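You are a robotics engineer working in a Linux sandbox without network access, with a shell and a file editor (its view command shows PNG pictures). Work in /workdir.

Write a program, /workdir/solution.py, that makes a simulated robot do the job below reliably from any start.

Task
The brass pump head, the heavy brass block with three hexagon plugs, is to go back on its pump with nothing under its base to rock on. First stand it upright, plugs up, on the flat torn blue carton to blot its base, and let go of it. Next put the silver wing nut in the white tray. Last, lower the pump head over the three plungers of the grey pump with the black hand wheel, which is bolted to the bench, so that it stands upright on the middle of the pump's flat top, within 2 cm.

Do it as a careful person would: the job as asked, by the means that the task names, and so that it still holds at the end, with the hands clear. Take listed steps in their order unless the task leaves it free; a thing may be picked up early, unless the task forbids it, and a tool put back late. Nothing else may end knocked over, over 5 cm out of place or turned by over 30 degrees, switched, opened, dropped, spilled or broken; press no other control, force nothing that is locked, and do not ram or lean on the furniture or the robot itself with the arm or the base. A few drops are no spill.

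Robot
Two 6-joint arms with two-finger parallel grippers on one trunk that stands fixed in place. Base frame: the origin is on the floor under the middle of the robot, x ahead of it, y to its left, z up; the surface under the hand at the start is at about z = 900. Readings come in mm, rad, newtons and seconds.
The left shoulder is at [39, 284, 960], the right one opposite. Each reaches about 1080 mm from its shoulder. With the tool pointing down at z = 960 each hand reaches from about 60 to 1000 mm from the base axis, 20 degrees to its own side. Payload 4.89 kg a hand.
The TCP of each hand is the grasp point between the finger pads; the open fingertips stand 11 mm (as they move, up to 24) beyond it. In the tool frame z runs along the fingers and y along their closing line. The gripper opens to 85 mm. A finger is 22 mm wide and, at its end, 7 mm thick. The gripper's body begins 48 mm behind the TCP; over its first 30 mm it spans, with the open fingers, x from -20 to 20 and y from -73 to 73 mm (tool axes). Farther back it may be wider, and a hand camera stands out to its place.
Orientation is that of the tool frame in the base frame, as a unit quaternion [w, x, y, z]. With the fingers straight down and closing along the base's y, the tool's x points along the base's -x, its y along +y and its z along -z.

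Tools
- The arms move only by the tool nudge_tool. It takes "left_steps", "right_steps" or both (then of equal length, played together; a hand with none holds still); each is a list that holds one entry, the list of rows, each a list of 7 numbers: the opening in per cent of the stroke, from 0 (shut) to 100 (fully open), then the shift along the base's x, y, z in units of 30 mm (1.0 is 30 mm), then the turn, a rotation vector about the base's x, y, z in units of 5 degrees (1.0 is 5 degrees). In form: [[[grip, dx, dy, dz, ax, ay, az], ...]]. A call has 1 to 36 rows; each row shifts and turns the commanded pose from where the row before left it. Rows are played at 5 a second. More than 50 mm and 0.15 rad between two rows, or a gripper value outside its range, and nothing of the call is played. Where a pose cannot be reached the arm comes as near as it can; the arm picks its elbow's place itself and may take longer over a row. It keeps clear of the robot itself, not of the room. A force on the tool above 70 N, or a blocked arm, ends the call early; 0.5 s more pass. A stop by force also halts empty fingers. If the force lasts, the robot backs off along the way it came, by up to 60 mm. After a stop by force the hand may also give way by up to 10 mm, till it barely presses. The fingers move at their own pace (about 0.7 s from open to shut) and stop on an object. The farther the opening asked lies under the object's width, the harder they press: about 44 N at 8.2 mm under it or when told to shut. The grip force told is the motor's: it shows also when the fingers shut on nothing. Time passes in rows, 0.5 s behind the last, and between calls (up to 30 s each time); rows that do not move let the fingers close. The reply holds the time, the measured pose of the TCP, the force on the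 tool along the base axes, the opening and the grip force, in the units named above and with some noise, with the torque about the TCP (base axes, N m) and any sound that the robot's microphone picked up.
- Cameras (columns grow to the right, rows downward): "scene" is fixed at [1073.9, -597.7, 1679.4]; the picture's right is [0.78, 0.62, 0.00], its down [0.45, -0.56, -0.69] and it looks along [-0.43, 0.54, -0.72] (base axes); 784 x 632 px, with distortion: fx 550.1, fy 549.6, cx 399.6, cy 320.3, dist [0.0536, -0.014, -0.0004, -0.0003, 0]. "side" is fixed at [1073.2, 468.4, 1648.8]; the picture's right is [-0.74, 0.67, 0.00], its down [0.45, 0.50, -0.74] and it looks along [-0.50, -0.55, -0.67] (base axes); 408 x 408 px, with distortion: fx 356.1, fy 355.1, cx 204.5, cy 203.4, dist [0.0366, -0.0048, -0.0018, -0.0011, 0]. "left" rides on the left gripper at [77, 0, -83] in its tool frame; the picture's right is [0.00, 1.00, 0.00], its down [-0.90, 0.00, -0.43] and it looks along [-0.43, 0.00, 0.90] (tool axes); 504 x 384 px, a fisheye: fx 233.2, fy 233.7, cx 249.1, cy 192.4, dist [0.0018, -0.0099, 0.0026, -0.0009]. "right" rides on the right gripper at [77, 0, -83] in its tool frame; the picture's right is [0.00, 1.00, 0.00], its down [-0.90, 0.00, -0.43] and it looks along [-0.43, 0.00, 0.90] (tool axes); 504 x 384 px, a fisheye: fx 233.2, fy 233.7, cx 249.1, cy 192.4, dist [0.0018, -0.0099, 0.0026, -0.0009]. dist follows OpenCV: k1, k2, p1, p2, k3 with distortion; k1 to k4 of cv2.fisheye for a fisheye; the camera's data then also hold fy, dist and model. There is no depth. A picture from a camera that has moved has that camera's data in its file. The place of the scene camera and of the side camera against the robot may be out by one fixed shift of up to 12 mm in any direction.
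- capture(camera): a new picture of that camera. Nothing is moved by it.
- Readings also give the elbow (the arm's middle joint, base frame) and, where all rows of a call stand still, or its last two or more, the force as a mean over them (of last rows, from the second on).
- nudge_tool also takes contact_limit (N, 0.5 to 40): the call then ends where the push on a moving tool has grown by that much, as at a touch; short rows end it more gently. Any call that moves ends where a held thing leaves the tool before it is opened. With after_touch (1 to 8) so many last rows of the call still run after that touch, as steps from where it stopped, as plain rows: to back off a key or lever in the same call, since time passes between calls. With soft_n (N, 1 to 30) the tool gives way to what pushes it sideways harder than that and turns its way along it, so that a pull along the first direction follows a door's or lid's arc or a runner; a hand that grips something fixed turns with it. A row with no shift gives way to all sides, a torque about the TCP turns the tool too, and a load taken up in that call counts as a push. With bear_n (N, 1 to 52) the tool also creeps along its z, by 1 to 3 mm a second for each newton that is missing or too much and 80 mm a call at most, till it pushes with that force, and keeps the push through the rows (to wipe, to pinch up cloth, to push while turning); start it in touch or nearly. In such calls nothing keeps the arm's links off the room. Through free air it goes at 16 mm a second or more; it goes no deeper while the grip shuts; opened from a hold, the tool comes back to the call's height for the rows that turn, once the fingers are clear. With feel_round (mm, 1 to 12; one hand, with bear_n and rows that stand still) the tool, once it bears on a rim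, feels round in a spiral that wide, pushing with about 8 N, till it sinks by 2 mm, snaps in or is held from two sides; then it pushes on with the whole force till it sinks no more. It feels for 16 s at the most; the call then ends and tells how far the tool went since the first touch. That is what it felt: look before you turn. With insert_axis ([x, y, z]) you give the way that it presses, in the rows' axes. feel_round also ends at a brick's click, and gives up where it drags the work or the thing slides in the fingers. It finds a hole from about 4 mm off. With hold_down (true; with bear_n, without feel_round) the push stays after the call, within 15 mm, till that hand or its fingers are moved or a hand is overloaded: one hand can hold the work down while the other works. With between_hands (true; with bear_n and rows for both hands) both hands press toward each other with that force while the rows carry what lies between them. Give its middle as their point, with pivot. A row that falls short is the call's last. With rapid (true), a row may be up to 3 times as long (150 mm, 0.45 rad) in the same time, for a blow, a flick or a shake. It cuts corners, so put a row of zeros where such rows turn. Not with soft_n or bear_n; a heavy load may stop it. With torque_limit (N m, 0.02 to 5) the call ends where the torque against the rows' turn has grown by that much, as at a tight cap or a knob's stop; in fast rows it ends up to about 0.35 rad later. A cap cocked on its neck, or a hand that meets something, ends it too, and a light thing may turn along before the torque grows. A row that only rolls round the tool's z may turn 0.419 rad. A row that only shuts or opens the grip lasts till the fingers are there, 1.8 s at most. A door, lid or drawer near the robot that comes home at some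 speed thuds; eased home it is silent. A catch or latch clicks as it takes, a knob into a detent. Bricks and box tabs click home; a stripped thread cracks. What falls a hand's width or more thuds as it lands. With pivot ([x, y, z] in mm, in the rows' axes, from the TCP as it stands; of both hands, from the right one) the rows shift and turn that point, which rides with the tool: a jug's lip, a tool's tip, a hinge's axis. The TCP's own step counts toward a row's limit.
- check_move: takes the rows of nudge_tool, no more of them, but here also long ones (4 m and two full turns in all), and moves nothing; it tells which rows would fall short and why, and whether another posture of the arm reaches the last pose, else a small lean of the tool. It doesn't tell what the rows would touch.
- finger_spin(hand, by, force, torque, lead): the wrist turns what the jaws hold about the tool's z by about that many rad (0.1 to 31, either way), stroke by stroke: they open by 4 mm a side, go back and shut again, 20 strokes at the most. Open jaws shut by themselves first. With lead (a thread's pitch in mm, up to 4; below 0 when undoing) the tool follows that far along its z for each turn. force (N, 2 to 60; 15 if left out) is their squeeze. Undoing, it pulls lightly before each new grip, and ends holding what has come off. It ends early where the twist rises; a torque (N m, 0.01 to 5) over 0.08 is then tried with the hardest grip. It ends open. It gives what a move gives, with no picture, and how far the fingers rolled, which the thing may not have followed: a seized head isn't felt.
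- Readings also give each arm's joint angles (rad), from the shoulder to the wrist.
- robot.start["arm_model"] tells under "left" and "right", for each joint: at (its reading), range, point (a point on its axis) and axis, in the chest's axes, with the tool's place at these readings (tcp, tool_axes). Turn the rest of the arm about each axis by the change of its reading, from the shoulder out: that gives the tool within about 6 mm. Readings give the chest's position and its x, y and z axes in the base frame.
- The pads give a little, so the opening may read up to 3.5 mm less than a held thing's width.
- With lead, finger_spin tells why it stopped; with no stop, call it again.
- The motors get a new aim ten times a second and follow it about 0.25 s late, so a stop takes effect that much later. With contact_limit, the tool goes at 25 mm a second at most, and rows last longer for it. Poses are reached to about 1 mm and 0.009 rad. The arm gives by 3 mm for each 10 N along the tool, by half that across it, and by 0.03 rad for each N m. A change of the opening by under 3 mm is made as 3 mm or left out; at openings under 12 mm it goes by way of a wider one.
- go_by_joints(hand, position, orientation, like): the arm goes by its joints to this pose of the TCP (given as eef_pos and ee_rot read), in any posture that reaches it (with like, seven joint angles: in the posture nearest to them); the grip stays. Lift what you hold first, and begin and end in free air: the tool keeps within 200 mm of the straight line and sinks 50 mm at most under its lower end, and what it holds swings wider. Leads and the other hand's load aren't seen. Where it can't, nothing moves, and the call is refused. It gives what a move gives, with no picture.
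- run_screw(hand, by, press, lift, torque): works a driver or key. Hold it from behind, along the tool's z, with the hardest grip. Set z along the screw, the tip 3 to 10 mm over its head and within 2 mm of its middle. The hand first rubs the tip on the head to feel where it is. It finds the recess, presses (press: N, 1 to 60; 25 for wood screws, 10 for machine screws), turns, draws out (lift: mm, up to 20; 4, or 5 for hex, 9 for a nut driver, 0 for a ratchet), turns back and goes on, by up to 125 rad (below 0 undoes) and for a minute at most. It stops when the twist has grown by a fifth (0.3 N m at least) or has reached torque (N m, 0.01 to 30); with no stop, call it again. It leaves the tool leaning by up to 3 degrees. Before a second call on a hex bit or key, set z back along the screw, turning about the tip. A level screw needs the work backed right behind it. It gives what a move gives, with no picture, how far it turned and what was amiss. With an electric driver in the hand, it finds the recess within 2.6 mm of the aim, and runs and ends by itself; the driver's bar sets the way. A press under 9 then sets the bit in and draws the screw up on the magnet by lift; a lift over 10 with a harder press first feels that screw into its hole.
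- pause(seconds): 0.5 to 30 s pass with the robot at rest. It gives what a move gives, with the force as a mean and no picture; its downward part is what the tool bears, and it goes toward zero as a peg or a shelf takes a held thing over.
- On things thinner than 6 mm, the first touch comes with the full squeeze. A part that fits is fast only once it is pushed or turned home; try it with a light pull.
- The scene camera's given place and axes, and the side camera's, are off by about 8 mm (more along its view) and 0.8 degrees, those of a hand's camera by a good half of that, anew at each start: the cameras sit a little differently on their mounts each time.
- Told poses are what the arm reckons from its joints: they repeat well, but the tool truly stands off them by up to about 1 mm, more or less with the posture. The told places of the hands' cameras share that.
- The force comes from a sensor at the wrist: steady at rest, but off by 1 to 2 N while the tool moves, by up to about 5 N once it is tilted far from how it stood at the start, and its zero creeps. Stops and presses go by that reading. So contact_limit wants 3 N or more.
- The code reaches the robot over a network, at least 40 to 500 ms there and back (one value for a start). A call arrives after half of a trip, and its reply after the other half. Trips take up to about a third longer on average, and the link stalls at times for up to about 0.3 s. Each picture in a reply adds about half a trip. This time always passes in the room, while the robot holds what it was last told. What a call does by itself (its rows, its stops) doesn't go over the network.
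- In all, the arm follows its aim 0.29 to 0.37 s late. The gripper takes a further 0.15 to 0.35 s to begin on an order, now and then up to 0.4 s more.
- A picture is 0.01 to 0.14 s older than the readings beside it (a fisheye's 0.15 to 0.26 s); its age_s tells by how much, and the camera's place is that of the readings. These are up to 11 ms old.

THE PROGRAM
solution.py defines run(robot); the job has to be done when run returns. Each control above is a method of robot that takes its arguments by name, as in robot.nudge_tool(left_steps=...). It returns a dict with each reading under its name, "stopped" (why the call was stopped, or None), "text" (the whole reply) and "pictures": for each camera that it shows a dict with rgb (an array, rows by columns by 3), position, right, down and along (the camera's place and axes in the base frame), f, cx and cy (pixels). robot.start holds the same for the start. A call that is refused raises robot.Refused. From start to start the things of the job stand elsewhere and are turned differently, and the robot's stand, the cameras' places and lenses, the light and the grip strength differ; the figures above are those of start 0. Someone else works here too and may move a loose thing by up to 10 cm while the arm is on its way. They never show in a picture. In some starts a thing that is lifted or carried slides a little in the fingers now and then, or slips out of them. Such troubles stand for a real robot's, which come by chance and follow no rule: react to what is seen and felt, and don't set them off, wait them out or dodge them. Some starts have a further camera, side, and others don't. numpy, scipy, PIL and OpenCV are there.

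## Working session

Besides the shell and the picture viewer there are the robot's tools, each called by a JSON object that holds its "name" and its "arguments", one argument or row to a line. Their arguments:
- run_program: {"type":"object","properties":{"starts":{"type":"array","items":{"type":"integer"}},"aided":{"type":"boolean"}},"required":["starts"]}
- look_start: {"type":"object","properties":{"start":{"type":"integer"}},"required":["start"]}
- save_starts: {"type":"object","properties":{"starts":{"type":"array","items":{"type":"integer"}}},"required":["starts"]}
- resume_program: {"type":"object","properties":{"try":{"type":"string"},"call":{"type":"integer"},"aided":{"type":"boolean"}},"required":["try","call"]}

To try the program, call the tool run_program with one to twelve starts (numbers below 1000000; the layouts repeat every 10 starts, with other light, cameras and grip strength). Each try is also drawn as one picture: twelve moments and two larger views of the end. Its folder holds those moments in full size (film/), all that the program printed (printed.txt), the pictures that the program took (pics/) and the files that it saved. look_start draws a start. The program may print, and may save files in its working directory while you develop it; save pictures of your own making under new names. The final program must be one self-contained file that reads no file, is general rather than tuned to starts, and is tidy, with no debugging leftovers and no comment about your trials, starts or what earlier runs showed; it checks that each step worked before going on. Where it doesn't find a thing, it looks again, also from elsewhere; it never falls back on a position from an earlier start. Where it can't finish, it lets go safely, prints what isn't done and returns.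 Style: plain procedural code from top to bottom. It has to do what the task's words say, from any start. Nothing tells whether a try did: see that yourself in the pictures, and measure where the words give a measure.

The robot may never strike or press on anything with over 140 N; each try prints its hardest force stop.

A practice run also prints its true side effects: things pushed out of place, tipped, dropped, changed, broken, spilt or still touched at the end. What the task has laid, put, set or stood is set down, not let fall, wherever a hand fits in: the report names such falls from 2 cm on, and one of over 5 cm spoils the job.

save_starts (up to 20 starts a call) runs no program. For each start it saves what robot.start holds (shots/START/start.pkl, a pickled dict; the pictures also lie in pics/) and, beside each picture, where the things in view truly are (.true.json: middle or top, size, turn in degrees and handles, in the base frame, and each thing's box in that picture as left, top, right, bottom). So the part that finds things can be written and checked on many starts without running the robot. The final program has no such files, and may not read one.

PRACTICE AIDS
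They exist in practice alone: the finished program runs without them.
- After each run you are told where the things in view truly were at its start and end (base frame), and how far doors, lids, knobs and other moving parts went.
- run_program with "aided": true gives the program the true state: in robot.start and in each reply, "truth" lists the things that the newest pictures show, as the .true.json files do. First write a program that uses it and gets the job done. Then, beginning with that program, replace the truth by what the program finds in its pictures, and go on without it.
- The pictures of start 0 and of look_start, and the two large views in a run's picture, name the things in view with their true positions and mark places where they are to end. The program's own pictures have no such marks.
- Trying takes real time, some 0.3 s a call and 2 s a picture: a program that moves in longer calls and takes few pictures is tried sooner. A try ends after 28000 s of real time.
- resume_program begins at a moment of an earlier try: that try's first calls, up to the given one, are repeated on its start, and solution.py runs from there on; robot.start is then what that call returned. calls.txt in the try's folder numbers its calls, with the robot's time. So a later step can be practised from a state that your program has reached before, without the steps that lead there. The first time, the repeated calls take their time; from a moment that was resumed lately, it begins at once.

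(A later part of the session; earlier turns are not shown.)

```bash
cd /workdir; python3 -c "
import pickle,json
for i in range(20):
    s=pickle.load(open(f'shots/{i}/start.pkl','rb'))
    print(i,list(s['pictures']),s['left_eef_pos'],s['right_eef_pos'],s['chest position'] if 'chest position' in s else None, s['pictures']['scene']['position'])
    t=json.load(open(f'shots/{i}/pics/000_scene.true.json'))
    t=t if isinstance(t,list) else t.get('things',t)
    for o in t:
        if any(w in o['name'] for w in ['head','wing','tray','carton','pump']): print('   ',{k:v for k,v in o.items() if k!='box'})
"
```

```text
0 ['scene', 'right', 'left', 'side'] [415.2, 229.3, 1259.6] [496.0, -261.0, 1194.9] [-0.1, 0.1, 960.0] [1073.9 -597.7 1679.4]
    {'name': 'brass pump head', 'centre': [550.0, 150.0, 924.0], 'size': [132.0, 58.0, 48.0], 'yaw': -90.0, 'tilt': 0, 'foot_top_z': [900.0, 948.0]}
    {'name': 'torn carton', 'centre': [860.0, -331.0, 908.0], 'size': [78.0, 116.0, 15.0], 'yaw': -4.0, 'tilt': 1, 'foot_top_z': [900.0, 915.0]}
    {'name': 'wing nut', 'centre': [799.0, 107.0, 992.0], 'size': [38.0, 12.0, 19.0], 'yaw': -90.0, 'tilt': 0, 'foot_top_z': [982.0, 1001.0]}
    {'name': 'white sorting tray', 'centre': [425.0, -48.0, 909.0], 'size': [110.0, 80.0, 18.0], 'yaw': -169.0, 'tilt': 0, 'foot_top_z': [900.0, 918.0]}
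    {'name': 'pump deck', 'top': [790.0, 160.0, 982.0], 'size': [132.0, 60.0], 'yaw': -90.0}
1 ['scene', 'right', 'left', 'side'] [451.2, 146.4, 1225.4] [363.0, -136.4, 1270.7] [0.0, -0.0, 960.0] [1017.2  205.7 1746.9]
    {'name': 'brass pump head', 'centre': [450.0, 150.0, 924.0], 'size': [132.0, 58.0, 48.0], 'yaw': -90.0, 'tilt': 0, 'foot_top_z': [900.0, 948.0]}
    {'name': 'torn carton', 'centre': [771.0, -218.0, 907.0], 'size': [78.0, 116.0, 15.0], 'yaw': -49.0, 'tilt': 0, 'foot_top_z': [900.0, 915.0]}
    {'name': 'wing nut', 'centre': [699.0, 107.0, 992.0], 'size': [38.0, 12.0, 19.0], 'yaw': -90.0, 'tilt': 0, 'foot_top_z': [982.0, 1001.0]}
    {'name': 'white sorting tray', 'centre': [469.0, -294.0, 909.0], 'size': [110.0, 80.0, 18.0], 'yaw': 144.0, 'tilt': 0, 'foot_top_z': [900.0, 918.0]}
    {'name': 'pump deck', 'top': [690.0, 160.0, 982.0], 'size': [132.0, 60.0], 'yaw': -90.0}
    {'name': 'middle pump plunger', 'centre': [690.0, 160.0, 991.0], 'moves': 'slides', 'axis': [0.0, 0.0, 1.0], 'now': 3.5, 'shut_open': [-4.0, 4.0]}
    {'name': 'left pump plunger', 'centre': [690.0, 190.0, 987.0], 'moves': 'slides', 'axis': [0.0, 0.0, 1.0], 'now': -0.0, 'shut_open': [-4.0, 4.0]}
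    {'name': 'right pump plunger', 'centre': [690.0, 130.0, 984.0], 'moves': 'slides', 'axis': [0.0, 0.0, 1.0], 'now': -3.5, 'shut_open': [-4.0, 4.0]}
    {'name': 'pump hand wheel', 'centre': [690.0, 246.0, 948.0], 'handles': [[690.0, 266.0, 970.0]], 'moves': 'turns', 'axis': [0.0, 1.0, 0.0], 'pivot': [690.0, 238.0, 946.0], 'now': 0.0, 'shut_open': [0.0, 360.0]}
2 ['scene', 'right', 'left', 'side'] [545.2, 256.2, 1199.8] [517.8, -214.8, 1193.3] [0.2, -0.1, 960.0] [ 962.6  416.5 1831.3]
    {'name': 'brass pump head', 'centre': [500.0, 200.0, 924.0], 'size': [132.0, 58.0, 48.0], 'yaw': -90.0, 'tilt': 0, 'foot_top_z': [900.0, 948.0]}
    {'name': 'torn carton', 'centre': [882.0, -265.0, 907.0], 'size': [78.0, 116.0, 15.0], 'yaw': -172.0, 'tilt': 0, 'foot_top_z': [900.0, 915.0]}
    {'name': 'wing nut', 'centre': [749.0, 157.0, 992.0], 'size': [38.0, 12.0, 19.0], 'yaw': -90.0, 'tilt': 0, 'foot_top_z': [982.0, 1001.0]}
    {'name': 'white sorting tray', 'centre': [418.0, -19.0, 909.0], 'size': [110.0, 80.0, 18.0], 'yaw': -85.0, 'tilt': 0, 'foot_top_z': [900.0, 918.0]}
    {'name': 'pump deck', 'top': [740.0, 210.0, 982.0], 'size': [132.0, 60.0], 'yaw': -90.0}
    {'name': 'left pump plunger', 'centre': [740.0, 240.0, 987.0], 'moves': 'slides', 'axis': [0.0, 0.0, 1.0], 'now': -0.0, 'shut_open': [-4.0, 4.0]}
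    {'name': 'middle pump plunger', 'centre': [740.0, 210.0, 991.0], 'moves': 'slides', 'axis': [0.0, 0.0, 1.0], 'now': 3.5, 'shut_open': [-4.0, 4.0]}
    {'name': 'right pump plunger', 'centre': [740.0, 180.0, 984.0], 'moves': 'slides', 'axis': [0.0, 0.0, 1.0], 'now': -3.5, 'shut_open': [-4.0, 4.0]}
3 ['scene', 'right', 'left', 'side'] [447.7, 155.5, 1236.5] [426.5, -205.9, 1239.8] [-0.1, -0.0, 960.0] [ 828.5 -596.4 1817.5]
    {'name': 'brass pump head', 'centre': [500.0, 200.0, 924.0], 'size': [132.0, 58.0, 48.0], 'yaw': -90.0, 'tilt': 0, 'foot_top_z': [900.0, 948.0]}
    {'name': 'torn carton', 'centre': [899.0, -273.0, 907.0], 'size': [78.0, 116.0, 15.0], 'yaw': -134.0, 'tilt': 0, 'foot_top_z': [900.0, 915.0]}
    {'name': 'wing nut', 'centre': [749.0, 157.0, 992.0], 'size': [38.0, 12.0, 19.0], 'yaw': -90.0, 'tilt': 0, 'foot_top_z': [982.0, 1001.0]}
    {'name': 'white sorting tray', 'centre': [542.0, -224.0, 909.0], 'size': [110.0, 80.0, 18.0], 'yaw': -178.0, 'tilt': 0, 'foot_top_z': [900.0, 918.0]}
    {'name': 'pump deck', 'top': [740.0, 210.0, 982.0], 'size': [132.0, 60.0], 'yaw': -90.0}
    {'name': 'middle pump plunger', 'centre': [740.0, 210.0, 991.0], 'moves': 'slides', 'axis': [0.0, 0.0, 1.0], 'now': 3.5, 'shut_open': [-4.0, 4.0]}
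    {'name': 'right pump plunger', 'centre': [740.0, 180.0, 984.0], 'moves': 'slides', 'axis': [0.0, 0.0, 1.0], 'now': -3.5, 'shut_open': [-4.0, 4.0]}
    {'name': 'left pump plunger', 'centre': [740.0, 240.0, 987.0], 'moves': 'slides', 'axis': [0.0, 0.0, 1.0], 'now': -0.0, 'shut_open': [-4.0, 4.0]}
4 ['scene', 'right', 'left', 'side'] [517.9, 214.6, 1204.4] [431.8, -195.0, 1270.3] [-0.0, -0.1, 959.8] [1016.2 -677.6 1594.3]
    {'name': 'brass pump head', 'centre': [500.0, 100.0, 924.0], 'size': [132.0, 58.0, 48.0], 'yaw': -90.0, 'tilt': 0, 'foot_top_z': [900.0, 948.0]}
    {'name': 'torn carton', 'centre': [823.0, -300.0, 907.0], 'size': [78.0, 116.0, 15.0], 'yaw': 64.0, 'tilt': 0, 'foot_top_z': [900.0, 915.0]}
    {'name': 'wing nut', 'centre': [749.0, 57.0, 992.0], 'size': [38.0, 12.0, 19.0], 'yaw': -90.0, 'tilt': 0, 'foot_top_z': [982.0, 1001.0]}
    {'name': 'white sorting tray', 'centre': [517.0, -272.0, 909.0], 'size': [110.0, 80.0, 18.0], 'yaw': -66.0, 'tilt': 0, 'foot_top_z': [900.0, 918.0]}
    {'name': 'pump deck', 'top': [740.0, 110.0, 982.0], 'size': [132.0, 60.0], 'yaw': -90.0}
    {'name': 'left pump plunger', 'centre': [740.0, 140.0, 987.0], 'moves': 'slides', 'axis': [0.0, 0.0, 1.0], 'now': -0.0, 'shut_open': [-4.0, 4.0]}
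    {'name': 'middle pump plunger', 'centre': [740.0, 110.0, 991.0], 'moves': 'slides', 'axis': [0.0, 0.0, 1.0], 'now': 3.5, 'shut_open': [-4.0, 4.0]}
    {'name': 'pump hand wheel', 'centre': [740.0, 196.0, 948.0], 'handles': [[740.0, 216.0, 970.0]], 'moves': 'turns', 'axis': [0.0, 1.0, 0.0], 'pivot': [740.0, 188.0, 946.0], 'now': 0.0, 'shut_open': [0.0, 360.0]}
    {'name': 'right pump plunger', 'centre': [740.0, 80.0, 984.0], 'moves': 'slides', 'axis': [0.0, 0.0, 1.0], 'now': -3.5, 'shut_open': [-4.0, 4.0]}
5 ['scene', 'right', 'left', 'side'] [465.9, 86.9, 1205.0] [407.5, -242.3, 1286.1] [-0.0, 0.2, 959.9] [ 972.3  208.  1875.4]
    {'name': 'brass pump head', 'centre': [450.0, 100.0, 924.0], 'size': [132.0, 58.0, 48.0], 'yaw': -90.0, 'tilt': 0, 'foot_top_z': [900.0, 948.0]}
    {'name': 'torn carton', 'centre': [858.0, -383.0, 907.0], 'size': [78.0, 116.0, 15.0], 'yaw': -156.0, 'tilt': 0, 'foot_top_z': [900.0, 915.0]}
    {'name': 'wing nut', 'centre': [699.0, 57.0, 992.0], 'size': [38.0, 12.0, 19.0], 'yaw': -90.0, 'tilt': 0, 'foot_top_z': [982.0, 1001.0]}
    {'name': 'white sorting tray', 'centre': [424.0, -339.0, 909.0], 'size': [110.0, 80.0, 18.0], 'yaw': 113.0, 'tilt': 0, 'foot_top_z': [900.0, 918.0]}
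    {'name': 'pump deck', 'top': [690.0, 110.0, 982.0], 'size': [132.0, 60.0], 'yaw': -90.0}
    {'name': 'middle pump plunger', 'centre': [690.0, 110.0, 991.0], 'moves': 'slides', 'axis': [0.0, 0.0, 1.0], 'now': 3.5, 'shut_open': [-4.0, 4.0]}
    {'name': 'right pump plunger', 'centre': [690.0, 80.0, 984.0], 'moves': 'slides', 'axis': [0.0, 0.0, 1.0], 'now': -3.5, 'shut_open': [-4.0, 4.0]}
    {'name': 'left pump plunger', 'centre': [690.0, 140.0, 987.0], 'moves': 'slides', 'axis': [0.0, 0.0, 1.0], 'now': -0.0, 'shut_open': [-4.0, 4.0]}
    {'name': 'pump hand wheel', 'centre': [690.0, 196.0, 948.0], 'handles': [[690.0, 216.0, 970.0]], 'moves': 'turns', 'axis': [0.0, 1.0, 0.0], 'pivot': [690.0, 188.0, 946.0], 'now': 0.0, 'shut_open': [0.0, 360.0]}
6 ['scene', 'right', 'left', 'side'] [483.4, 283.8, 1248.9] [462.1, -106.9, 1218.5] [0.2, 0.1, 960.0] [ 974.1  374.1 1751.6]
    {'name': 'brass pump head', 'centre': [500.0, 200.0, 924.0], 'size': [132.0, 58.0, 48.0], 'yaw': -90.0, 'tilt': 0, 'foot_top_z': [900.0, 948.0]}
    {'name': 'torn carton', 'centre': [892.0, -26.0, 907.0], 'size': [78.0, 116.0, 15.0], 'yaw': 26.0, 'tilt': 0, 'foot_top_z': [900.0, 915.0]}
    {'name': 'wing nut', 'centre': [749.0, 157.0, 992.0], 'size': [38.0, 12.0, 19.0], 'yaw': -90.0, 'tilt': 0, 'foot_top_z': [982.0, 1001.0]}
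    {'name': 'white sorting tray', 'centre': [541.0, -285.0, 909.0], 'size': [110.0, 80.0, 18.0], 'yaw': 100.0, 'tilt': 0, 'foot_top_z': [900.0, 918.0]}
    {'name': 'pump deck', 'top': [740.0, 210.0, 982.0], 'size': [132.0, 60.0], 'yaw': -90.0}
    {'name': 'left pump plunger', 'centre': [740.0, 240.0, 987.0], 'moves': 'slides', 'axis': [0.0, 0.0, 1.0], 'now': -0.0, 'shut_open': [-4.0, 4.0]}
    {'name': 'middle pump plunger', 'centre': [740.0, 210.0, 991.0], 'moves': 'slides', 'axis': [0.0, 0.0, 1.0], 'now': 3.5, 'shut_open': [-4.0, 4.0]}
7 ['scene', 'right', 'left', 'side'] [468.8, 308.1, 1241.9] [462.7, -103.7, 1200.3] [0.1, 0.0, 960.0] [ 979.3 -529.1 1515.3]
    {'name': 'brass pump head', 'centre': [450.0, 200.0, 924.0], 'size': [132.0, 58.0, 48.0], 'yaw': -90.0, 'tilt': 0, 'foot_top_z': [900.0, 948.0]}
    {'name': 'torn carton', 'centre': [859.0, 37.0, 907.0], 'size': [78.0, 116.0, 15.0], 'yaw': 11.0, 'tilt': 0, 'foot_top_z': [900.0, 915.0]}
    {'name': 'wing nut', 'centre': [686.0, 163.0, 992.0], 'size': [38.0, 12.0, 19.0], 'yaw': -3.0, 'tilt': 0, 'foot_top_z': [982.0, 1001.0]}
    {'name': 'white sorting tray', 'centre': [361.0, -50.0, 909.0], 'size': [110.0, 80.0, 18.0], 'yaw': -73.0, 'tilt': 0, 'foot_top_z': [900.0, 918.0]}
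    {'name': 'pump deck', 'top': [690.0, 210.0, 982.0], 'size': [132.0, 60.0], 'yaw': -90.0}
8 ['scene', 'right', 'left', 'side'] [523.9, 198.6, 1191.0] [362.7, -136.5, 1274.2] [0.1, -0.1, 960.0] [ 905.4 -982.  1834.6]
    {'name': 'brass pump head', 'centre': [500.0, 150.0, 924.0], 'size': [132.0, 58.0, 48.0], 'yaw': -90.0, 'tilt': 0, 'foot_top_z': [900.0, 948.0]}
    {'name': 'torn carton', 'centre': [865.0, -219.0, 907.0], 'size': [78.0, 116.0, 15.0], 'yaw': -154.0, 'tilt': 0, 'foot_top_z': [900.0, 915.0]}
    {'name': 'wing nut', 'centre': [749.0, 107.0, 992.0], 'size': [38.0, 12.0, 19.0], 'yaw': -90.0, 'tilt': 0, 'foot_top_z': [982.0, 1001.0]}
    {'name': 'white sorting tray', 'centre': [515.0, -186.0, 909.0], 'size': [110.0, 80.0, 18.0], 'yaw': 16.0, 'tilt': 0, 'foot_top_z': [900.0, 918.0]}
    {'name': 'pump deck', 'top': [740.0, 160.0, 982.0], 'size': [132.0, 60.0], 'yaw': -90.0}
    {'name': 'left pump plunger', 'centre': [740.0, 190.0, 987.0], 'moves': 'slides', 'axis': [0.0, 0.0, 1.0], 'now': -0.0, 'shut_open': [-4.0, 4.0]}
    {'name': 'middle pump plunger', 'centre': [740.0, 160.0, 991.0], 'moves': 'slides', 'axis': [0.0, 0.0, 1.0], 'now': 3.5, 'shut_open': [-4.0, 4.0]}
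    {'name': 'right pump plunger', 'centre': [740.0, 130.0, 984.0], 'moves': 'slides', 'axis': [0.0, 0.0, 1.0], 'now': -3.5, 'shut_open': [-4.0, 4.0]}
    {'name': 'pump hand wheel', 'centre': [740.0, 246.0, 948.0], 'handles': [[740.0, 266.0, 970.0]], 'moves': 'turns', 'axis': [0.0, 1.0, 0.0], 'pivot': [740.0, 238.0, 946.0], 'now': 0.0, 'shut_open': [0.0, 360.0]}
9 ['scene', 'right', 'left', 'side'] [371.0, 113.7, 1244.2] [459.8, -320.3, 1220.8] [0.0, -0.2, 960.0] [ 774.7 -838.7 1633.9]
    {'name': 'brass pump head', 'centre': [550.0, 100.0, 924.0], 'size': [132.0, 58.0, 48.0], 'yaw': -90.0, 'tilt': 0, 'foot_top_z': [900.0, 948.0]}
    {'name': 'torn carton', 'centre': [878.0, -352.0, 907.0], 'size': [78.0, 116.0, 15.0], 'yaw': -36.0, 'tilt': 0, 'foot_top_z': [900.0, 915.0]}
    {'name': 'wing nut', 'centre': [799.0, 57.0, 992.0], 'size': [38.0, 12.0, 19.0], 'yaw': -90.0, 'tilt': 0, 'foot_top_z': [982.0, 1001.0]}
    {'name': 'white sorting tray', 'centre': [588.0, -358.0, 909.0], 'size': [110.0, 80.0, 18.0], 'yaw': 99.0, 'tilt': 0, 'foot_top_z': [900.0, 918.0]}
    {'name': 'pump deck', 'top': [790.0, 110.0, 982.0], 'size': [132.0, 60.0], 'yaw': -90.0}
10 ['scene', 'right', 'left', 'side'] [368.1, 123.5, 1269.1] [452.6, -143.4, 1195.8] [-0.2, -0.0, 960.0] [1080.5  140.7 1837.7]
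    {'name': 'brass pump head', 'centre': [550.0, 150.0, 924.0], 'size': [132.0, 58.0, 48.0], 'yaw': -90.0, 'tilt': 0, 'foot_top_z': [900.0, 948.0]}
    {'name': 'torn carton', 'centre': [860.0, -331.0, 908.0], 'size': [78.0, 116.0, 15.0], 'yaw': -4.0, 'tilt': 1, 'foot_top_z': [900.0, 915.0]}
    {'name': 'wing nut', 'centre': [799.0, 107.0, 992.0], 'size': [38.0, 12.0, 19.0], 'yaw': -90.0, 'tilt': 0, 'foot_top_z': [982.0, 1001.0]}
    {'name': 'white sorting tray', 'centre': [425.0, -48.0, 909.0], 'size': [110.0, 80.0, 18.0], 'yaw': -169.0, 'tilt': 0, 'foot_top_z': [900.0, 918.0]}
    {'name': 'pump deck', 'top': [790.0, 160.0, 982.0], 'size': [132.0, 60.0], 'yaw': -90.0}
11 ['scene', 'right', 'left', 'side'] [515.0, 220.9, 1192.2] [503.5, -247.2, 1214.5] [-0.0, 0.0, 960.0] [ 792.2 -689.9 1625.8]
    {'name': 'brass pump head', 'centre': [450.0, 150.0, 924.0], 'size': [132.0, 58.0, 48.0], 'yaw': -90.0, 'tilt': 0, 'foot_top_z': [900.0, 948.0]}
    {'name': 'torn carton', 'centre': [771.0, -218.0, 907.0], 'size': [78.0, 116.0, 15.0], 'yaw': -49.0, 'tilt': 0, 'foot_top_z': [900.0, 915.0]}
    {'name': 'wing nut', 'centre': [699.0, 107.0, 992.0], 'size': [38.0, 12.0, 19.0], 'yaw': -90.0, 'tilt': 0, 'foot_top_z': [982.0, 1001.0]}
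    {'name': 'white sorting tray', 'centre': [469.0, -294.0, 909.0], 'size': [110.0, 80.0, 18.0], 'yaw': 144.0, 'tilt': 0, 'foot_top_z': [900.0, 918.0]}
    {'name': 'pump deck', 'top': [690.0, 160.0, 982.0], 'size': [132.0, 60.0], 'yaw': -90.0}
    {'name': 'left pump plunger', 'centre': [690.0, 190.0, 987.0], 'moves': 'slides', 'axis': [0.0, 0.0, 1.0], 'now': -0.0, 'shut_open': [-4.0, 4.0]}
    {'name': 'middle pump plunger', 'centre': [690.0, 160.0, 991.0], 'moves': 'slides', 'axis': [0.0, 0.0, 1.0], 'now': 3.5, 'shut_open': [-4.0, 4.0]}
    {'name': 'right pump plunger', 'centre': [690.0, 130.0, 984.0], 'moves': 'slides', 'axis': [0.0, 0.0, 1.0], 'now': -3.5, 'shut_open': [-4.0, 4.0]}
    {'name': 'pump hand wheel', 'centre': [690.0, 246.0, 948.0], 'handles': [[690.0, 266.0, 970.0]], 'moves': 'turns', 'axis': [0.0, 1.0, 0.0], 'pivot': [690.0, 238.0, 946.0], 'now': 0.0, 'shut_open': [0.0, 360.0]}
12 ['scene', 'right', 'left', 'side'] [436.1, 186.7, 1247.0] [526.9, -192.7, 1189.5] [0.1, -0.0, 959.8] [ 380.7 1062.2 1789.2]
    {'name': 'brass pump head', 'centre': [500.0, 200.0, 924.0], 'size': [132.0, 58.0, 48.0], 'yaw': -90.0, 'tilt': 0, 'foot_top_z': [900.0, 948.0]}
    {'name': 'torn carton', 'centre': [882.0, -265.0, 907.0], 'size': [78.0, 116.0, 15.0], 'yaw': -172.0, 'tilt': 0, 'foot_top_z': [900.0, 915.0]}
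    {'name': 'wing nut', 'centre': [749.0, 157.0, 992.0], 'size': [38.0, 12.0, 19.0], 'yaw': -90.0, 'tilt': 0, 'foot_top_z': [982.0, 1001.0]}
    {'name': 'white sorting tray', 'centre': [418.0, -19.0, 909.0], 'size': [110.0, 80.0, 18.0], 'yaw': -85.0, 'tilt': 0, 'foot_top_z': [900.0, 918.0]}
    {'name': 'pump deck', 'top': [740.0, 210.0, 982.0], 'size': [132.0, 60.0], 'yaw': -90.0}
13 ['scene', 'right', 'left', 'side'] [494.7, 263.1, 1245.3] [447.9, -158.4, 1220.4] [-0.1, -0.0, 960.1] [ 980.8  544.2 1739.6]
    {'name': 'brass pump head', 'centre': [500.0, 200.0, 924.0], 'size': [132.0, 58.0, 48.0], 'yaw': -90.0, 'tilt': 0, 'foot_top_z': [900.0, 948.0]}
    {'name': 'torn carton', 'centre': [899.0, -273.0, 907.0], 'size': [78.0, 116.0, 15.0], 'yaw': -134.0, 'tilt': 0, 'foot_top_z': [900.0, 915.0]}
    {'name': 'wing nut', 'centre': [749.0, 157.0, 992.0], 'size': [38.0, 12.0, 19.0], 'yaw': -90.0, 'tilt': 0, 'foot_top_z': [982.0, 1001.0]}
    {'name': 'white sorting tray', 'centre': [542.0, -224.0, 909.0], 'size': [110.0, 80.0, 18.0], 'yaw': -178.0, 'tilt': 0, 'foot_top_z': [900.0, 918.0]}
    {'name': 'pump deck', 'top': [740.0, 210.0, 982.0], 'size': [132.0, 60.0], 'yaw': -90.0}
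    {'name': 'left pump plunger', 'centre': [740.0, 240.0, 987.0], 'moves': 'slides', 'axis': [0.0, 0.0, 1.0], 'now': -0.0, 'shut_open': [-4.0, 4.0]}
    {'name': 'middle pump plunger', 'centre': [740.0, 210.0, 991.0], 'moves': 'slides', 'axis': [0.0, 0.0, 1.0], 'now': 3.5, 'shut_open': [-4.0, 4.0]}
    {'name': 'right pump plunger', 'centre': [740.0, 180.0, 984.0], 'moves': 'slides', 'axis': [0.0, 0.0, 1.0], 'now': -3.5, 'shut_open': [-4.0, 4.0]}
14 ['scene', 'right', 'left', 'side'] [373.1, 105.5, 1252.0] [516.5, -330.4, 1219.3] [-0.1, -0.1, 959.9] [ 756.2 -625.9 1784.7]
    {'name': 'brass pump head', 'centre': [500.0, 100.0, 924.0], 'size': [132.0, 58.0, 48.0], 'yaw': -90.0, 'tilt': 0, 'foot_top_z': [900.0, 948.0]}
    {'name': 'torn carton', 'centre': [823.0, -300.0, 907.0], 'size': [78.0, 116.0, 15.0], 'yaw': 64.0, 'tilt': 0, 'foot_top_z': [900.0, 915.0]}
    {'name': 'wing nut', 'centre': [749.0, 57.0, 992.0], 'size': [38.0, 12.0, 19.0], 'yaw': -90.0, 'tilt': 0, 'foot_top_z': [982.0, 1001.0]}
    {'name': 'white sorting tray', 'centre': [517.0, -272.0, 909.0], 'size': [110.0, 80.0, 18.0], 'yaw': -66.0, 'tilt': 0, 'foot_top_z': [900.0, 918.0]}
    {'name': 'pump deck', 'top': [740.0, 110.0, 982.0], 'size': [132.0, 60.0], 'yaw': -90.0}
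15 ['scene', 'right', 'left', 'side'] [376.3, 94.5, 1252.2] [469.1, -306.9, 1268.7] [0.1, -0.1, 960.2] [ 641.5 -784.9 1788.5]
    {'name': 'brass pump head', 'centre': [450.0, 100.0, 924.0], 'size': [132.0, 58.0, 48.0], 'yaw': -90.0, 'tilt': 0, 'foot_top_z': [900.0, 948.0]}
    {'name': 'torn carton', 'centre': [858.0, -383.0, 907.0], 'size': [78.0, 116.0, 15.0], 'yaw': -156.0, 'tilt': 0, 'foot_top_z': [900.0, 915.0]}
    {'name': 'wing nut', 'centre': [699.0, 57.0, 992.0], 'size': [38.0, 12.0, 19.0], 'yaw': -90.0, 'tilt': 0, 'foot_top_z': [982.0, 1001.0]}
    {'name': 'white sorting tray', 'centre': [424.0, -339.0, 909.0], 'size': [110.0, 80.0, 18.0], 'yaw': 113.0, 'tilt': 0, 'foot_top_z': [900.0, 918.0]}
    {'name': 'pump deck', 'top': [690.0, 110.0, 982.0], 'size': [132.0, 60.0], 'yaw': -90.0}
16 ['scene', 'right', 'left', 'side'] [524.0, 299.4, 1210.1] [511.1, -231.2, 1214.8] [0.0, 0.2, 960.1] [ 906.   464.  1737.3]
    {'name': 'brass pump head', 'centre': [500.0, 200.0, 924.0], 'size': [132.0, 58.0, 48.0], 'yaw': -90.0, 'tilt': 0, 'foot_top_z': [900.0, 948.0]}
    {'name': 'torn carton', 'centre': [892.0, -26.0, 907.0], 'size': [78.0, 116.0, 15.0], 'yaw': 26.0, 'tilt': 0, 'foot_top_z': [900.0, 915.0]}
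    {'name': 'wing nut', 'centre': [749.0, 157.0, 992.0], 'size': [38.0, 12.0, 19.0], 'yaw': -90.0, 'tilt': 0, 'foot_top_z': [982.0, 1001.0]}
    {'name': 'white sorting tray', 'centre': [541.0, -285.0, 909.0], 'size': [110.0, 80.0, 18.0], 'yaw': 100.0, 'tilt': 0, 'foot_top_z': [900.0, 918.0]}
    {'name': 'pump deck', 'top': [740.0, 210.0, 982.0], 'size': [132.0, 60.0], 'yaw': -90.0}
    {'name': 'left pump plunger', 'centre': [740.0, 240.0, 987.0], 'moves': 'slides', 'axis': [0.0, 0.0, 1.0], 'now': -0.0, 'shut_open': [-4.0, 4.0]}
    {'name': 'middle pump plunger', 'centre': [740.0, 210.0, 991.0], 'moves': 'slides', 'axis': [0.0, 0.0, 1.0], 'now': 3.5, 'shut_open': [-4.0, 4.0]}
    {'name': 'right pump plunger', 'centre': [740.0, 180.0, 984.0], 'moves': 'slides', 'axis': [0.0, 0.0, 1.0], 'now': -3.5, 'shut_open': [-4.0, 4.0]}
    {'name': 'pump hand wheel', 'centre': [740.0, 296.0, 948.0], 'handles': [[740.0, 316.0, 970.0]], 'moves': 'turns', 'axis': [0.0, 1.0, 0.0], 'pivot': [740.0, 288.0, 946.0], 'now': 0.0, 'shut_open': [0.0, 360.0]}
17 ['scene', 'right', 'left', 'side'] [419.5, 220.4, 1284.6] [382.2, -68.4, 1240.2] [-0.0, -0.0, 960.1] [ 937.9 -295.5 1773.4]
    {'name': 'brass pump head', 'centre': [450.0, 200.0, 924.0], 'size': [132.0, 58.0, 48.0], 'yaw': -90.0, 'tilt': 0, 'foot_top_z': [900.0, 948.0]}
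    {'name': 'torn carton', 'centre': [859.0, 37.0, 907.0], 'size': [78.0, 116.0, 15.0], 'yaw': 11.0, 'tilt': 0, 'foot_top_z': [900.0, 915.0]}
    {'name': 'wing nut', 'centre': [686.0, 163.0, 992.0], 'size': [38.0, 12.0, 19.0], 'yaw': -3.0, 'tilt': 0, 'foot_top_z': [982.0, 1001.0]}
    {'name': 'white sorting tray', 'centre': [361.0, -50.0, 909.0], 'size': [110.0, 80.0, 18.0], 'yaw': -73.0, 'tilt': 0, 'foot_top_z': [900.0, 918.0]}
    {'name': 'pump deck', 'top': [690.0, 210.0, 982.0], 'size': [132.0, 60.0], 'yaw': -90.0}
    {'name': 'middle pump plunger', 'centre': [690.0, 210.0, 991.0], 'moves': 'slides', 'axis': [0.0, 0.0, 1.0], 'now': 3.5, 'shut_open': [-4.0, 4.0]}
    {'name': 'left pump plunger', 'centre': [690.0, 240.0, 987.0], 'moves': 'slides', 'axis': [0.0, 0.0, 1.0], 'now': -0.0, 'shut_open': [-4.0, 4.0]}
18 ['scene', 'right', 'left', 'side'] [440.9, 175.7, 1225.7] [518.4, -213.4, 1181.9] [0.1, -0.0, 960.0] [ 930.6 -528.5 1758.1]
    {'name': 'brass pump head', 'centre': [500.0, 150.0, 924.0], 'size': [132.0, 58.0, 48.0], 'yaw': -90.0, 'tilt': 0, 'foot_top_z': [900.0, 948.0]}
    {'name': 'torn carton', 'centre': [865.0, -219.0, 907.0], 'size': [78.0, 116.0, 15.0], 'yaw': -154.0, 'tilt': 0, 'foot_top_z': [900.0, 915.0]}
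    {'name': 'wing nut', 'centre': [749.0, 107.0, 992.0], 'size': [38.0, 12.0, 19.0], 'yaw': -90.0, 'tilt': 0, 'foot_top_z': [982.0, 1001.0]}
    {'name': 'white sorting tray', 'centre': [515.0, -186.0, 909.0], 'size': [110.0, 80.0, 18.0], 'yaw': 16.0, 'tilt': 0, 'foot_top_z': [900.0, 918.0]}
    {'name': 'pump deck', 'top': [740.0, 160.0, 982.0], 'size': [132.0, 60.0], 'yaw': -90.0}
19 ['scene', 'right', 'left', 'side'] [380.4, 75.5, 1241.1] [486.4, -278.4, 1236.5] [-0.3, -0.1, 959.9] [ 536.8  523.3 1729.2]
    {'name': 'brass pump head', 'centre': [550.0, 100.0, 924.0], 'size': [132.0, 58.0, 48.0], 'yaw': -90.0, 'tilt': 0, 'foot_top_z': [900.0, 948.0]}
    {'name': 'torn carton', 'centre': [878.0, -352.0, 907.0], 'size': [78.0, 116.0, 15.0], 'yaw': -36.0, 'tilt': 0, 'foot_top_z': [900.0, 915.0]}
    {'name': 'wing nut', 'centre': [799.0, 57.0, 992.0], 'size': [38.0, 12.0, 19.0], 'yaw': -90.0, 'tilt': 0, 'foot_top_z': [982.0, 1001.0]}
    {'name': 'white sorting tray', 'centre': [588.0, -358.0, 909.0], 'size': [110.0, 80.0, 18.0], 'yaw': 99.0, 'tilt': 0, 'foot_top_z': [900.0, 918.0]}
    {'name': 'pump deck', 'top': [790.0, 110.0, 982.0], 'size': [132.0, 60.0], 'yaw': -90.0}
```

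```bash
cd /workdir; mkdir -p dev view; cat > dev/mont.py <<'E'
import sys
from PIL import Image, ImageDraw
def mont(files,out,cols=2,scale=1.0,labels=None):
    ims=[Image.open(f).convert('RGB') if isinstance(f,str) else Image.fromarray(f) for f in files]
    ims=[i.resize((int(i.width*scale),int(i.height*scale)),Image.LANCZOS) for i in ims]
    w=max(i.width for i in ims);h=max(i.height for i in ims)
    rows=(len(ims)+cols-1)//cols
    M=Image.new('RGB',(w*cols,h*rows))
    for k,i in enumerate(ims):
        M.paste(i,((k%cols)*w,(k//cols)*h))
        if labels: ImageDraw.Draw(M).text(((k%cols)*w+3,(k//cols)*h+3),str(labels[k]),fill=(255,255,0))
    M.save(out)
if __name__=='__main__':
    mont(sys.argv[4:],sys.argv[1],int(sys.argv[2]),float(sys.argv[3]),[f[-30:] for f in sys.argv[4:]])
E
python3 dev/mont.py view/a.png 2 1 shots/{1,2,6,7}/pics/000_scene.png; python3 dev/mont.py view/b.png 2 1 shots/{3,5,9,12}/pics/000_scene.png
```

```text
(no output)
```

View /workdir/view/a.png

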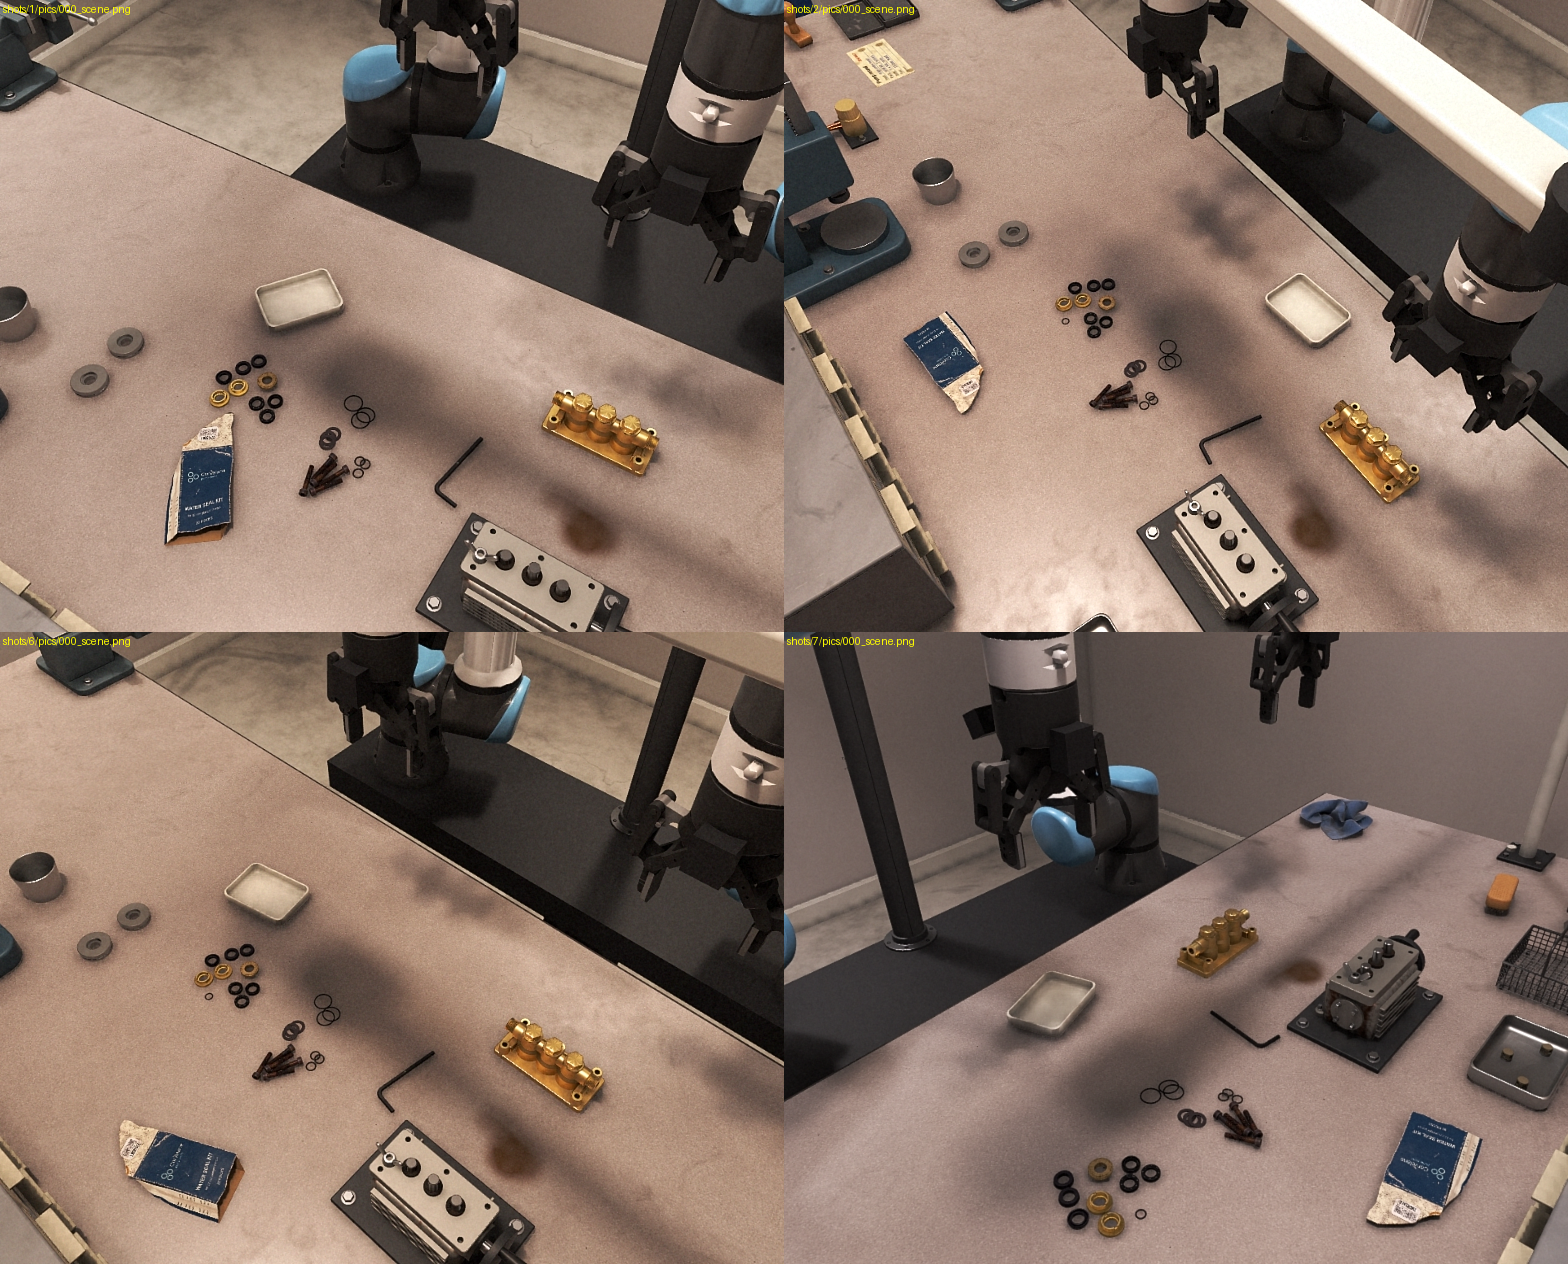

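View /workdir/view/b.png

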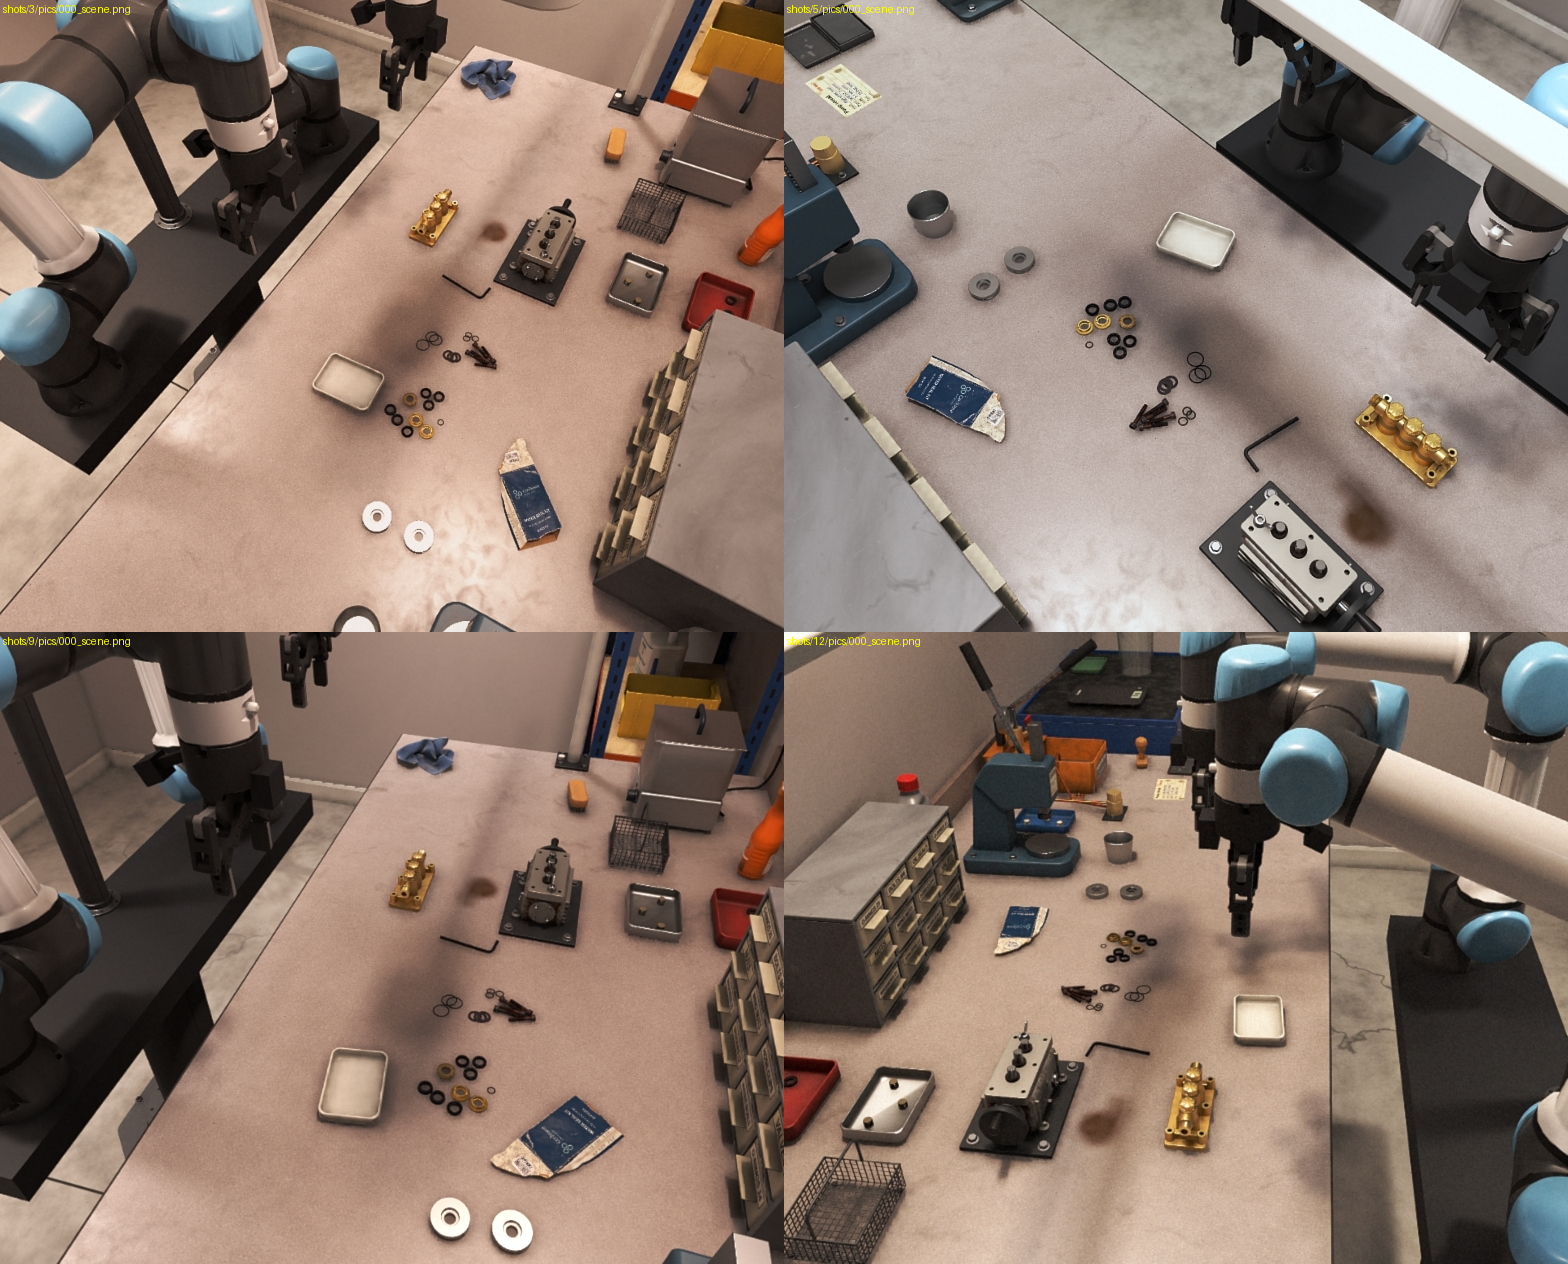

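```bash
cd /workdir; cat > solution.py <<'E'
import numpy as np, pickle, time
from scipy.spatial.transform import Rotation as Rot

def pose(r, h):
    q = r[h + '_ee_rot']
    return np.array(r[h + '_eef_pos'], float), Rot.from_quat([q[1], q[2], q[3], q[0]])

def down(yaw, lean=0):
    return Rot.from_euler('z', yaw, degrees=True) * Rot.from_euler('y', 180 + lean, degrees=True)

def run(robot):
    st = {'r': robot.start}
    def move(h, p, R, grip=100, step=40, **kw):
        p0, R0 = pose(st['r'], h)
        d = np.array(p, float) - p0
        w = (R * R0.inv()).as_rotvec()
        n = int(max(1, np.ceil(np.linalg.norm(d) / step), np.ceil(np.linalg.norm(w) / 0.13)))
        rows = [[grip, *(d / n / 30), *(np.degrees(w) / n / 5)]] * n + [[grip, 0, 0, 0, 0, 0, 0]]
        rows = [[float(x) for x in r] for r in rows]
        if kw.pop('check', False):
            print('CHECK', robot.check_move(**{h + '_steps': [rows]}))
            return
        r = robot.nudge_tool(**{h + '_steps': [rows]}, **kw)
        st['r'] = r
        print(r['text'], list(r), list(r['pictures']))
        return r
    T = {t['name']: t for t in robot.start['truth']} if isinstance(robot.start['truth'], list) else robot.start['truth']
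    print(T)
    print([a for a in dir(robot) if not a.startswith('__')])
    hd = np.array(T['brass pump head']['centre'])
    pu = np.array(T['pump deck']['top'])
    ca = np.array(T['torn carton']['centre'])
    tr = np.array(T['white sorting tray']['centre'])
    move('left', hd + [10, 0, 70], down(0))
    r = robot.capture(camera='left'); print(r['text'], list(r))
    move('left', hd + [0, 0, 70], down(90))
    move('left', hd + [0, 0, 200], down(90))
    move('left', pu + [0, 0, 70], down(90))
    move('left', pu + [0, 0, 70], down(0))
    move('left', pu + [0, -50, 60], down(0))
    move('left', pu + [0, -50, 60], down(-90))
    move('right', ca + [0, 0, 100], down(0), check=True)
    move('right', ca + [0, 300, 100], down(0), check=True)
    move('right', ca + [-20, 0, 100], down(0))
    move('right', tr + [0, 0, 100], down(0))
E
```

```text
(no output)
```

{"name": "run_program", "arguments": {
  "starts": [0],
  "aided": true
}}

```text
start 0: the program ran to its end; ended at 27 s after 12 calls; force stops 0; side effects: none; picture: runs/002_start0/film.png
truly, at the start (base frame, mm): brass pump head middle [550.0, 150.0, 924.0], turned -90.0 degrees; torn carton middle [860.0, -331.0, 908.0], turned -4.0 degrees; wing nut middle [799.0, 107.0, 992.0], turned -90.0 degrees; white sorting tray middle [425.0, -48.0, 909.0], turned -169.0 degrees; pump deck top [790.0, 160.0, 982.0], turned -90.0 degrees; valve plug middle [550.0, 180.0, 951.0], turned -90.0 degrees; valve plug middle [550.0, 150.0, 951.0], turned -90.0 degrees; water seal middle [680.0, -281.0, 902.0], turned 10.0 degrees; valve plug middle [550.0, 120.0, 951.0], turned -90.0 degrees; scuffed brass spacer middle [701.0, -250.0, 904.0], turned -70.0 degrees; water seal middle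 [699.0, -292.0, 902.0], turned -50.0 degrees; large o-ring middle [669.0, -136.0, 901.0], turned 20.0 degrees; oil seal middle [720.0, -223.0, 902.0], turned -90.0 degrees; clean brass spacer middle [728.0, -277.0, 904.0], turned -12.0 degrees; water seal middle [725.0, -303.0, 902.0], turned -90.0 degrees; large o-ring middle [677.0, -113.0, 902.0], turned -70.0 degrees
truly, at the end (base frame, mm): brass pump head middle [550.0, 150.0, 924.0], turned -90.0 degrees; torn carton middle [860.0, -331.0, 908.0], turned -4.0 degrees; wing nut middle [799.0, 107.0, 992.0], turned -90.0 degrees; white sorting tray middle [425.0, -48.0, 909.0], turned -169.0 degrees; pump deck top [790.0, 160.0, 982.0], turned -90.0 degrees; worn oil seal middle [790.0, 130.0, 984.0], turned 10.0 degrees; right pump plunger middle [790.0, 130.0, 984.0], slid to -3.5 (shut -4.0, open 4.0); middle pump plunger middle [790.0, 160.0, 991.0], slid to 3.5 (shut -4.0, open 4.0); worn oil seal middle [790.0, 160.0, 984.0], turned -40.0 degrees; left pump plunger middle [790.0, 190.0, 987.0], slid to -0.0 (shut -4.0, open 4.0); worn oil seal middle [790.0, 190.0, 984.0], turned -90.0 degrees; pump hand wheel middle [790.0, 246.0, 948.0], turned to 0.0 degrees (shut 0.0, open 360.0); hex key middle [680.0, 35.0, 902.0], turned -10.0 degrees; valve plug middle [550.0, 120.0, 951.0], turned -90.0 degrees; used check valve middle [962.0, 188.0, 910.0], turned -72.0 degrees; valve plug middle [550.0, 150.0, 951.0], turned -90.0 degrees
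truly, parts that move: middle pump plunger slides from -4 (shut) to 4 (open) mm: 3.5 at the start, 3.5 to 3.5 on the way, 3.5 at the end; right pump plunger slides from -4 (shut) to 4 (open) mm: -3.5 at the start, -3.5 to -3.5 on the way, -3.5 at the end; left pump plunger slides from -4 (shut) to 4 (open) mm: -0 at the start, -0 to -0 on the way, -0 at the end; pump hand wheel turns from 0 (shut) to 360 (open) degrees: 0 at the start, 0 to 0 on the way, 0 at the end; torn carton flap turns from 0 (shut) to 120 (open) degrees: 2.4 at the start, 2.4 to 2.4 on the way, 2.4 at the end
'centre': [980.0, 190.0, 911.0], 'size': [130.0, 90.0, 22.0], 'yaw': -90.0, 'tilt': 0, 'foot_top_z': [900.0, 922.0]}], 'pictures': {}}
time: 22.9
left_eef_pos: [790.2, 110.3, 1042.7]
left_ee_rot: [0.001, 0.706, 0.708, -0.001]
left_contact_force: [0.2, 0.0, -0.2]
left_moment: [-0.01, 0.04, -0.01]
left_width: 85.3
left_finger_force: 0.1
left_joint angles: [0.23, 0.75, 0.0, 0.787, 1.538, 1.569, -1.337]
left_elbow: [340.2, 347.0, 1271.0]
right_eef_pos: [840.1, -330.8, 1007.9]
right_ee_rot: [-0.001, 0.0, 1.0, 0.0]
right_contact_force: [-0.2, 0.3, 0.3]
right_moment: [-0.05, -0.04, 0.0]
right_width: 85.3
right_finger_force: 0.1
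right_joint angles: [-0.058, 0.73, 0.0, 0.909, 1.637, 1.571, -0.058]
right_elbow: [342.9, -429.1, 1277.0]
right joints allow a turn about the tool's z of: [2.967, -2.967]
chest position: [-0.1, 0.1, 960.0]
chest axes: [[1.0, 0.0001, 0.0], [-0.0001, 1.0, 0.0], [0.0, 0.0, 1.0]] ['stopped', 'text', 'time', 'left_eef_pos', 'left_ee_rot', 'left_contact_force', 'left_moment', 'left_width', 'left_finger_force', 'left_joint angles', 'left_elbow', 'right_eef_pos', 'right_ee_rot', 'right_contact_force', 'right_moment', 'right_width', 'right_finger_force', 'right_joint angles', 'right_elbow', "right joints allow a turn about the tool's z of", 'chest position', 'chest axes', 'truth', 'pictures'] []
time: 26.5
left_eef_pos: [790.0, 110.2, 1042.6]
left_ee_rot: [0.001, 0.706, 0.708, -0.001]
left_contact_force: [0.4, 0.0, 0.0]
left_moment: [0.0, 0.06, -0.01]
left_width: 85.3
left_finger_force: 0.0
left_joint angles: [0.232, 0.75, 0.0, 0.787, 1.538, 1.569, -1.337]
left_elbow: [340.2, 347.0, 1271.0]
right_eef_pos: [425.2, -47.9, 1009.0]
right_ee_rot: [0.0, 0.0, 1.0, 0.0]
right_contact_force: [0.1, -0.4, 0.1]
right_moment: [0.05, -0.01, 0.02]
right_width: 85.3
right_finger_force: 0.0
right_joint angles: [0.534, 0.082, 0.0, 1.833, 1.915, 1.571, 0.536]
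right_elbow: [87.1, -396.0, 1384.0]
right joints allow a turn about the tool's z of: [2.443, -3.491]
chest position: [-0.1, 0.1, 960.0]
chest axes: [[1.0, 0.0, 0.0], [0.0, 1.0, 0.0], [0.0, 0.0, 1.0]] ['stopped', 'text', 'time', 'left_eef_pos', 'left_ee_rot', 'left_contact_force', 'left_moment', 'left_width', 'left_finger_force', 'left_joint angles', 'left_elbow', 'right_eef_pos', 'right_ee_rot', 'right_contact_force', 'right_moment', 'right_width', 'right_finger_force', 'right_joint angles', 'right_elbow', "right joints allow a turn about the tool's z of", 'chest position', 'chest axes', 'truth', 'pictures'] []
```

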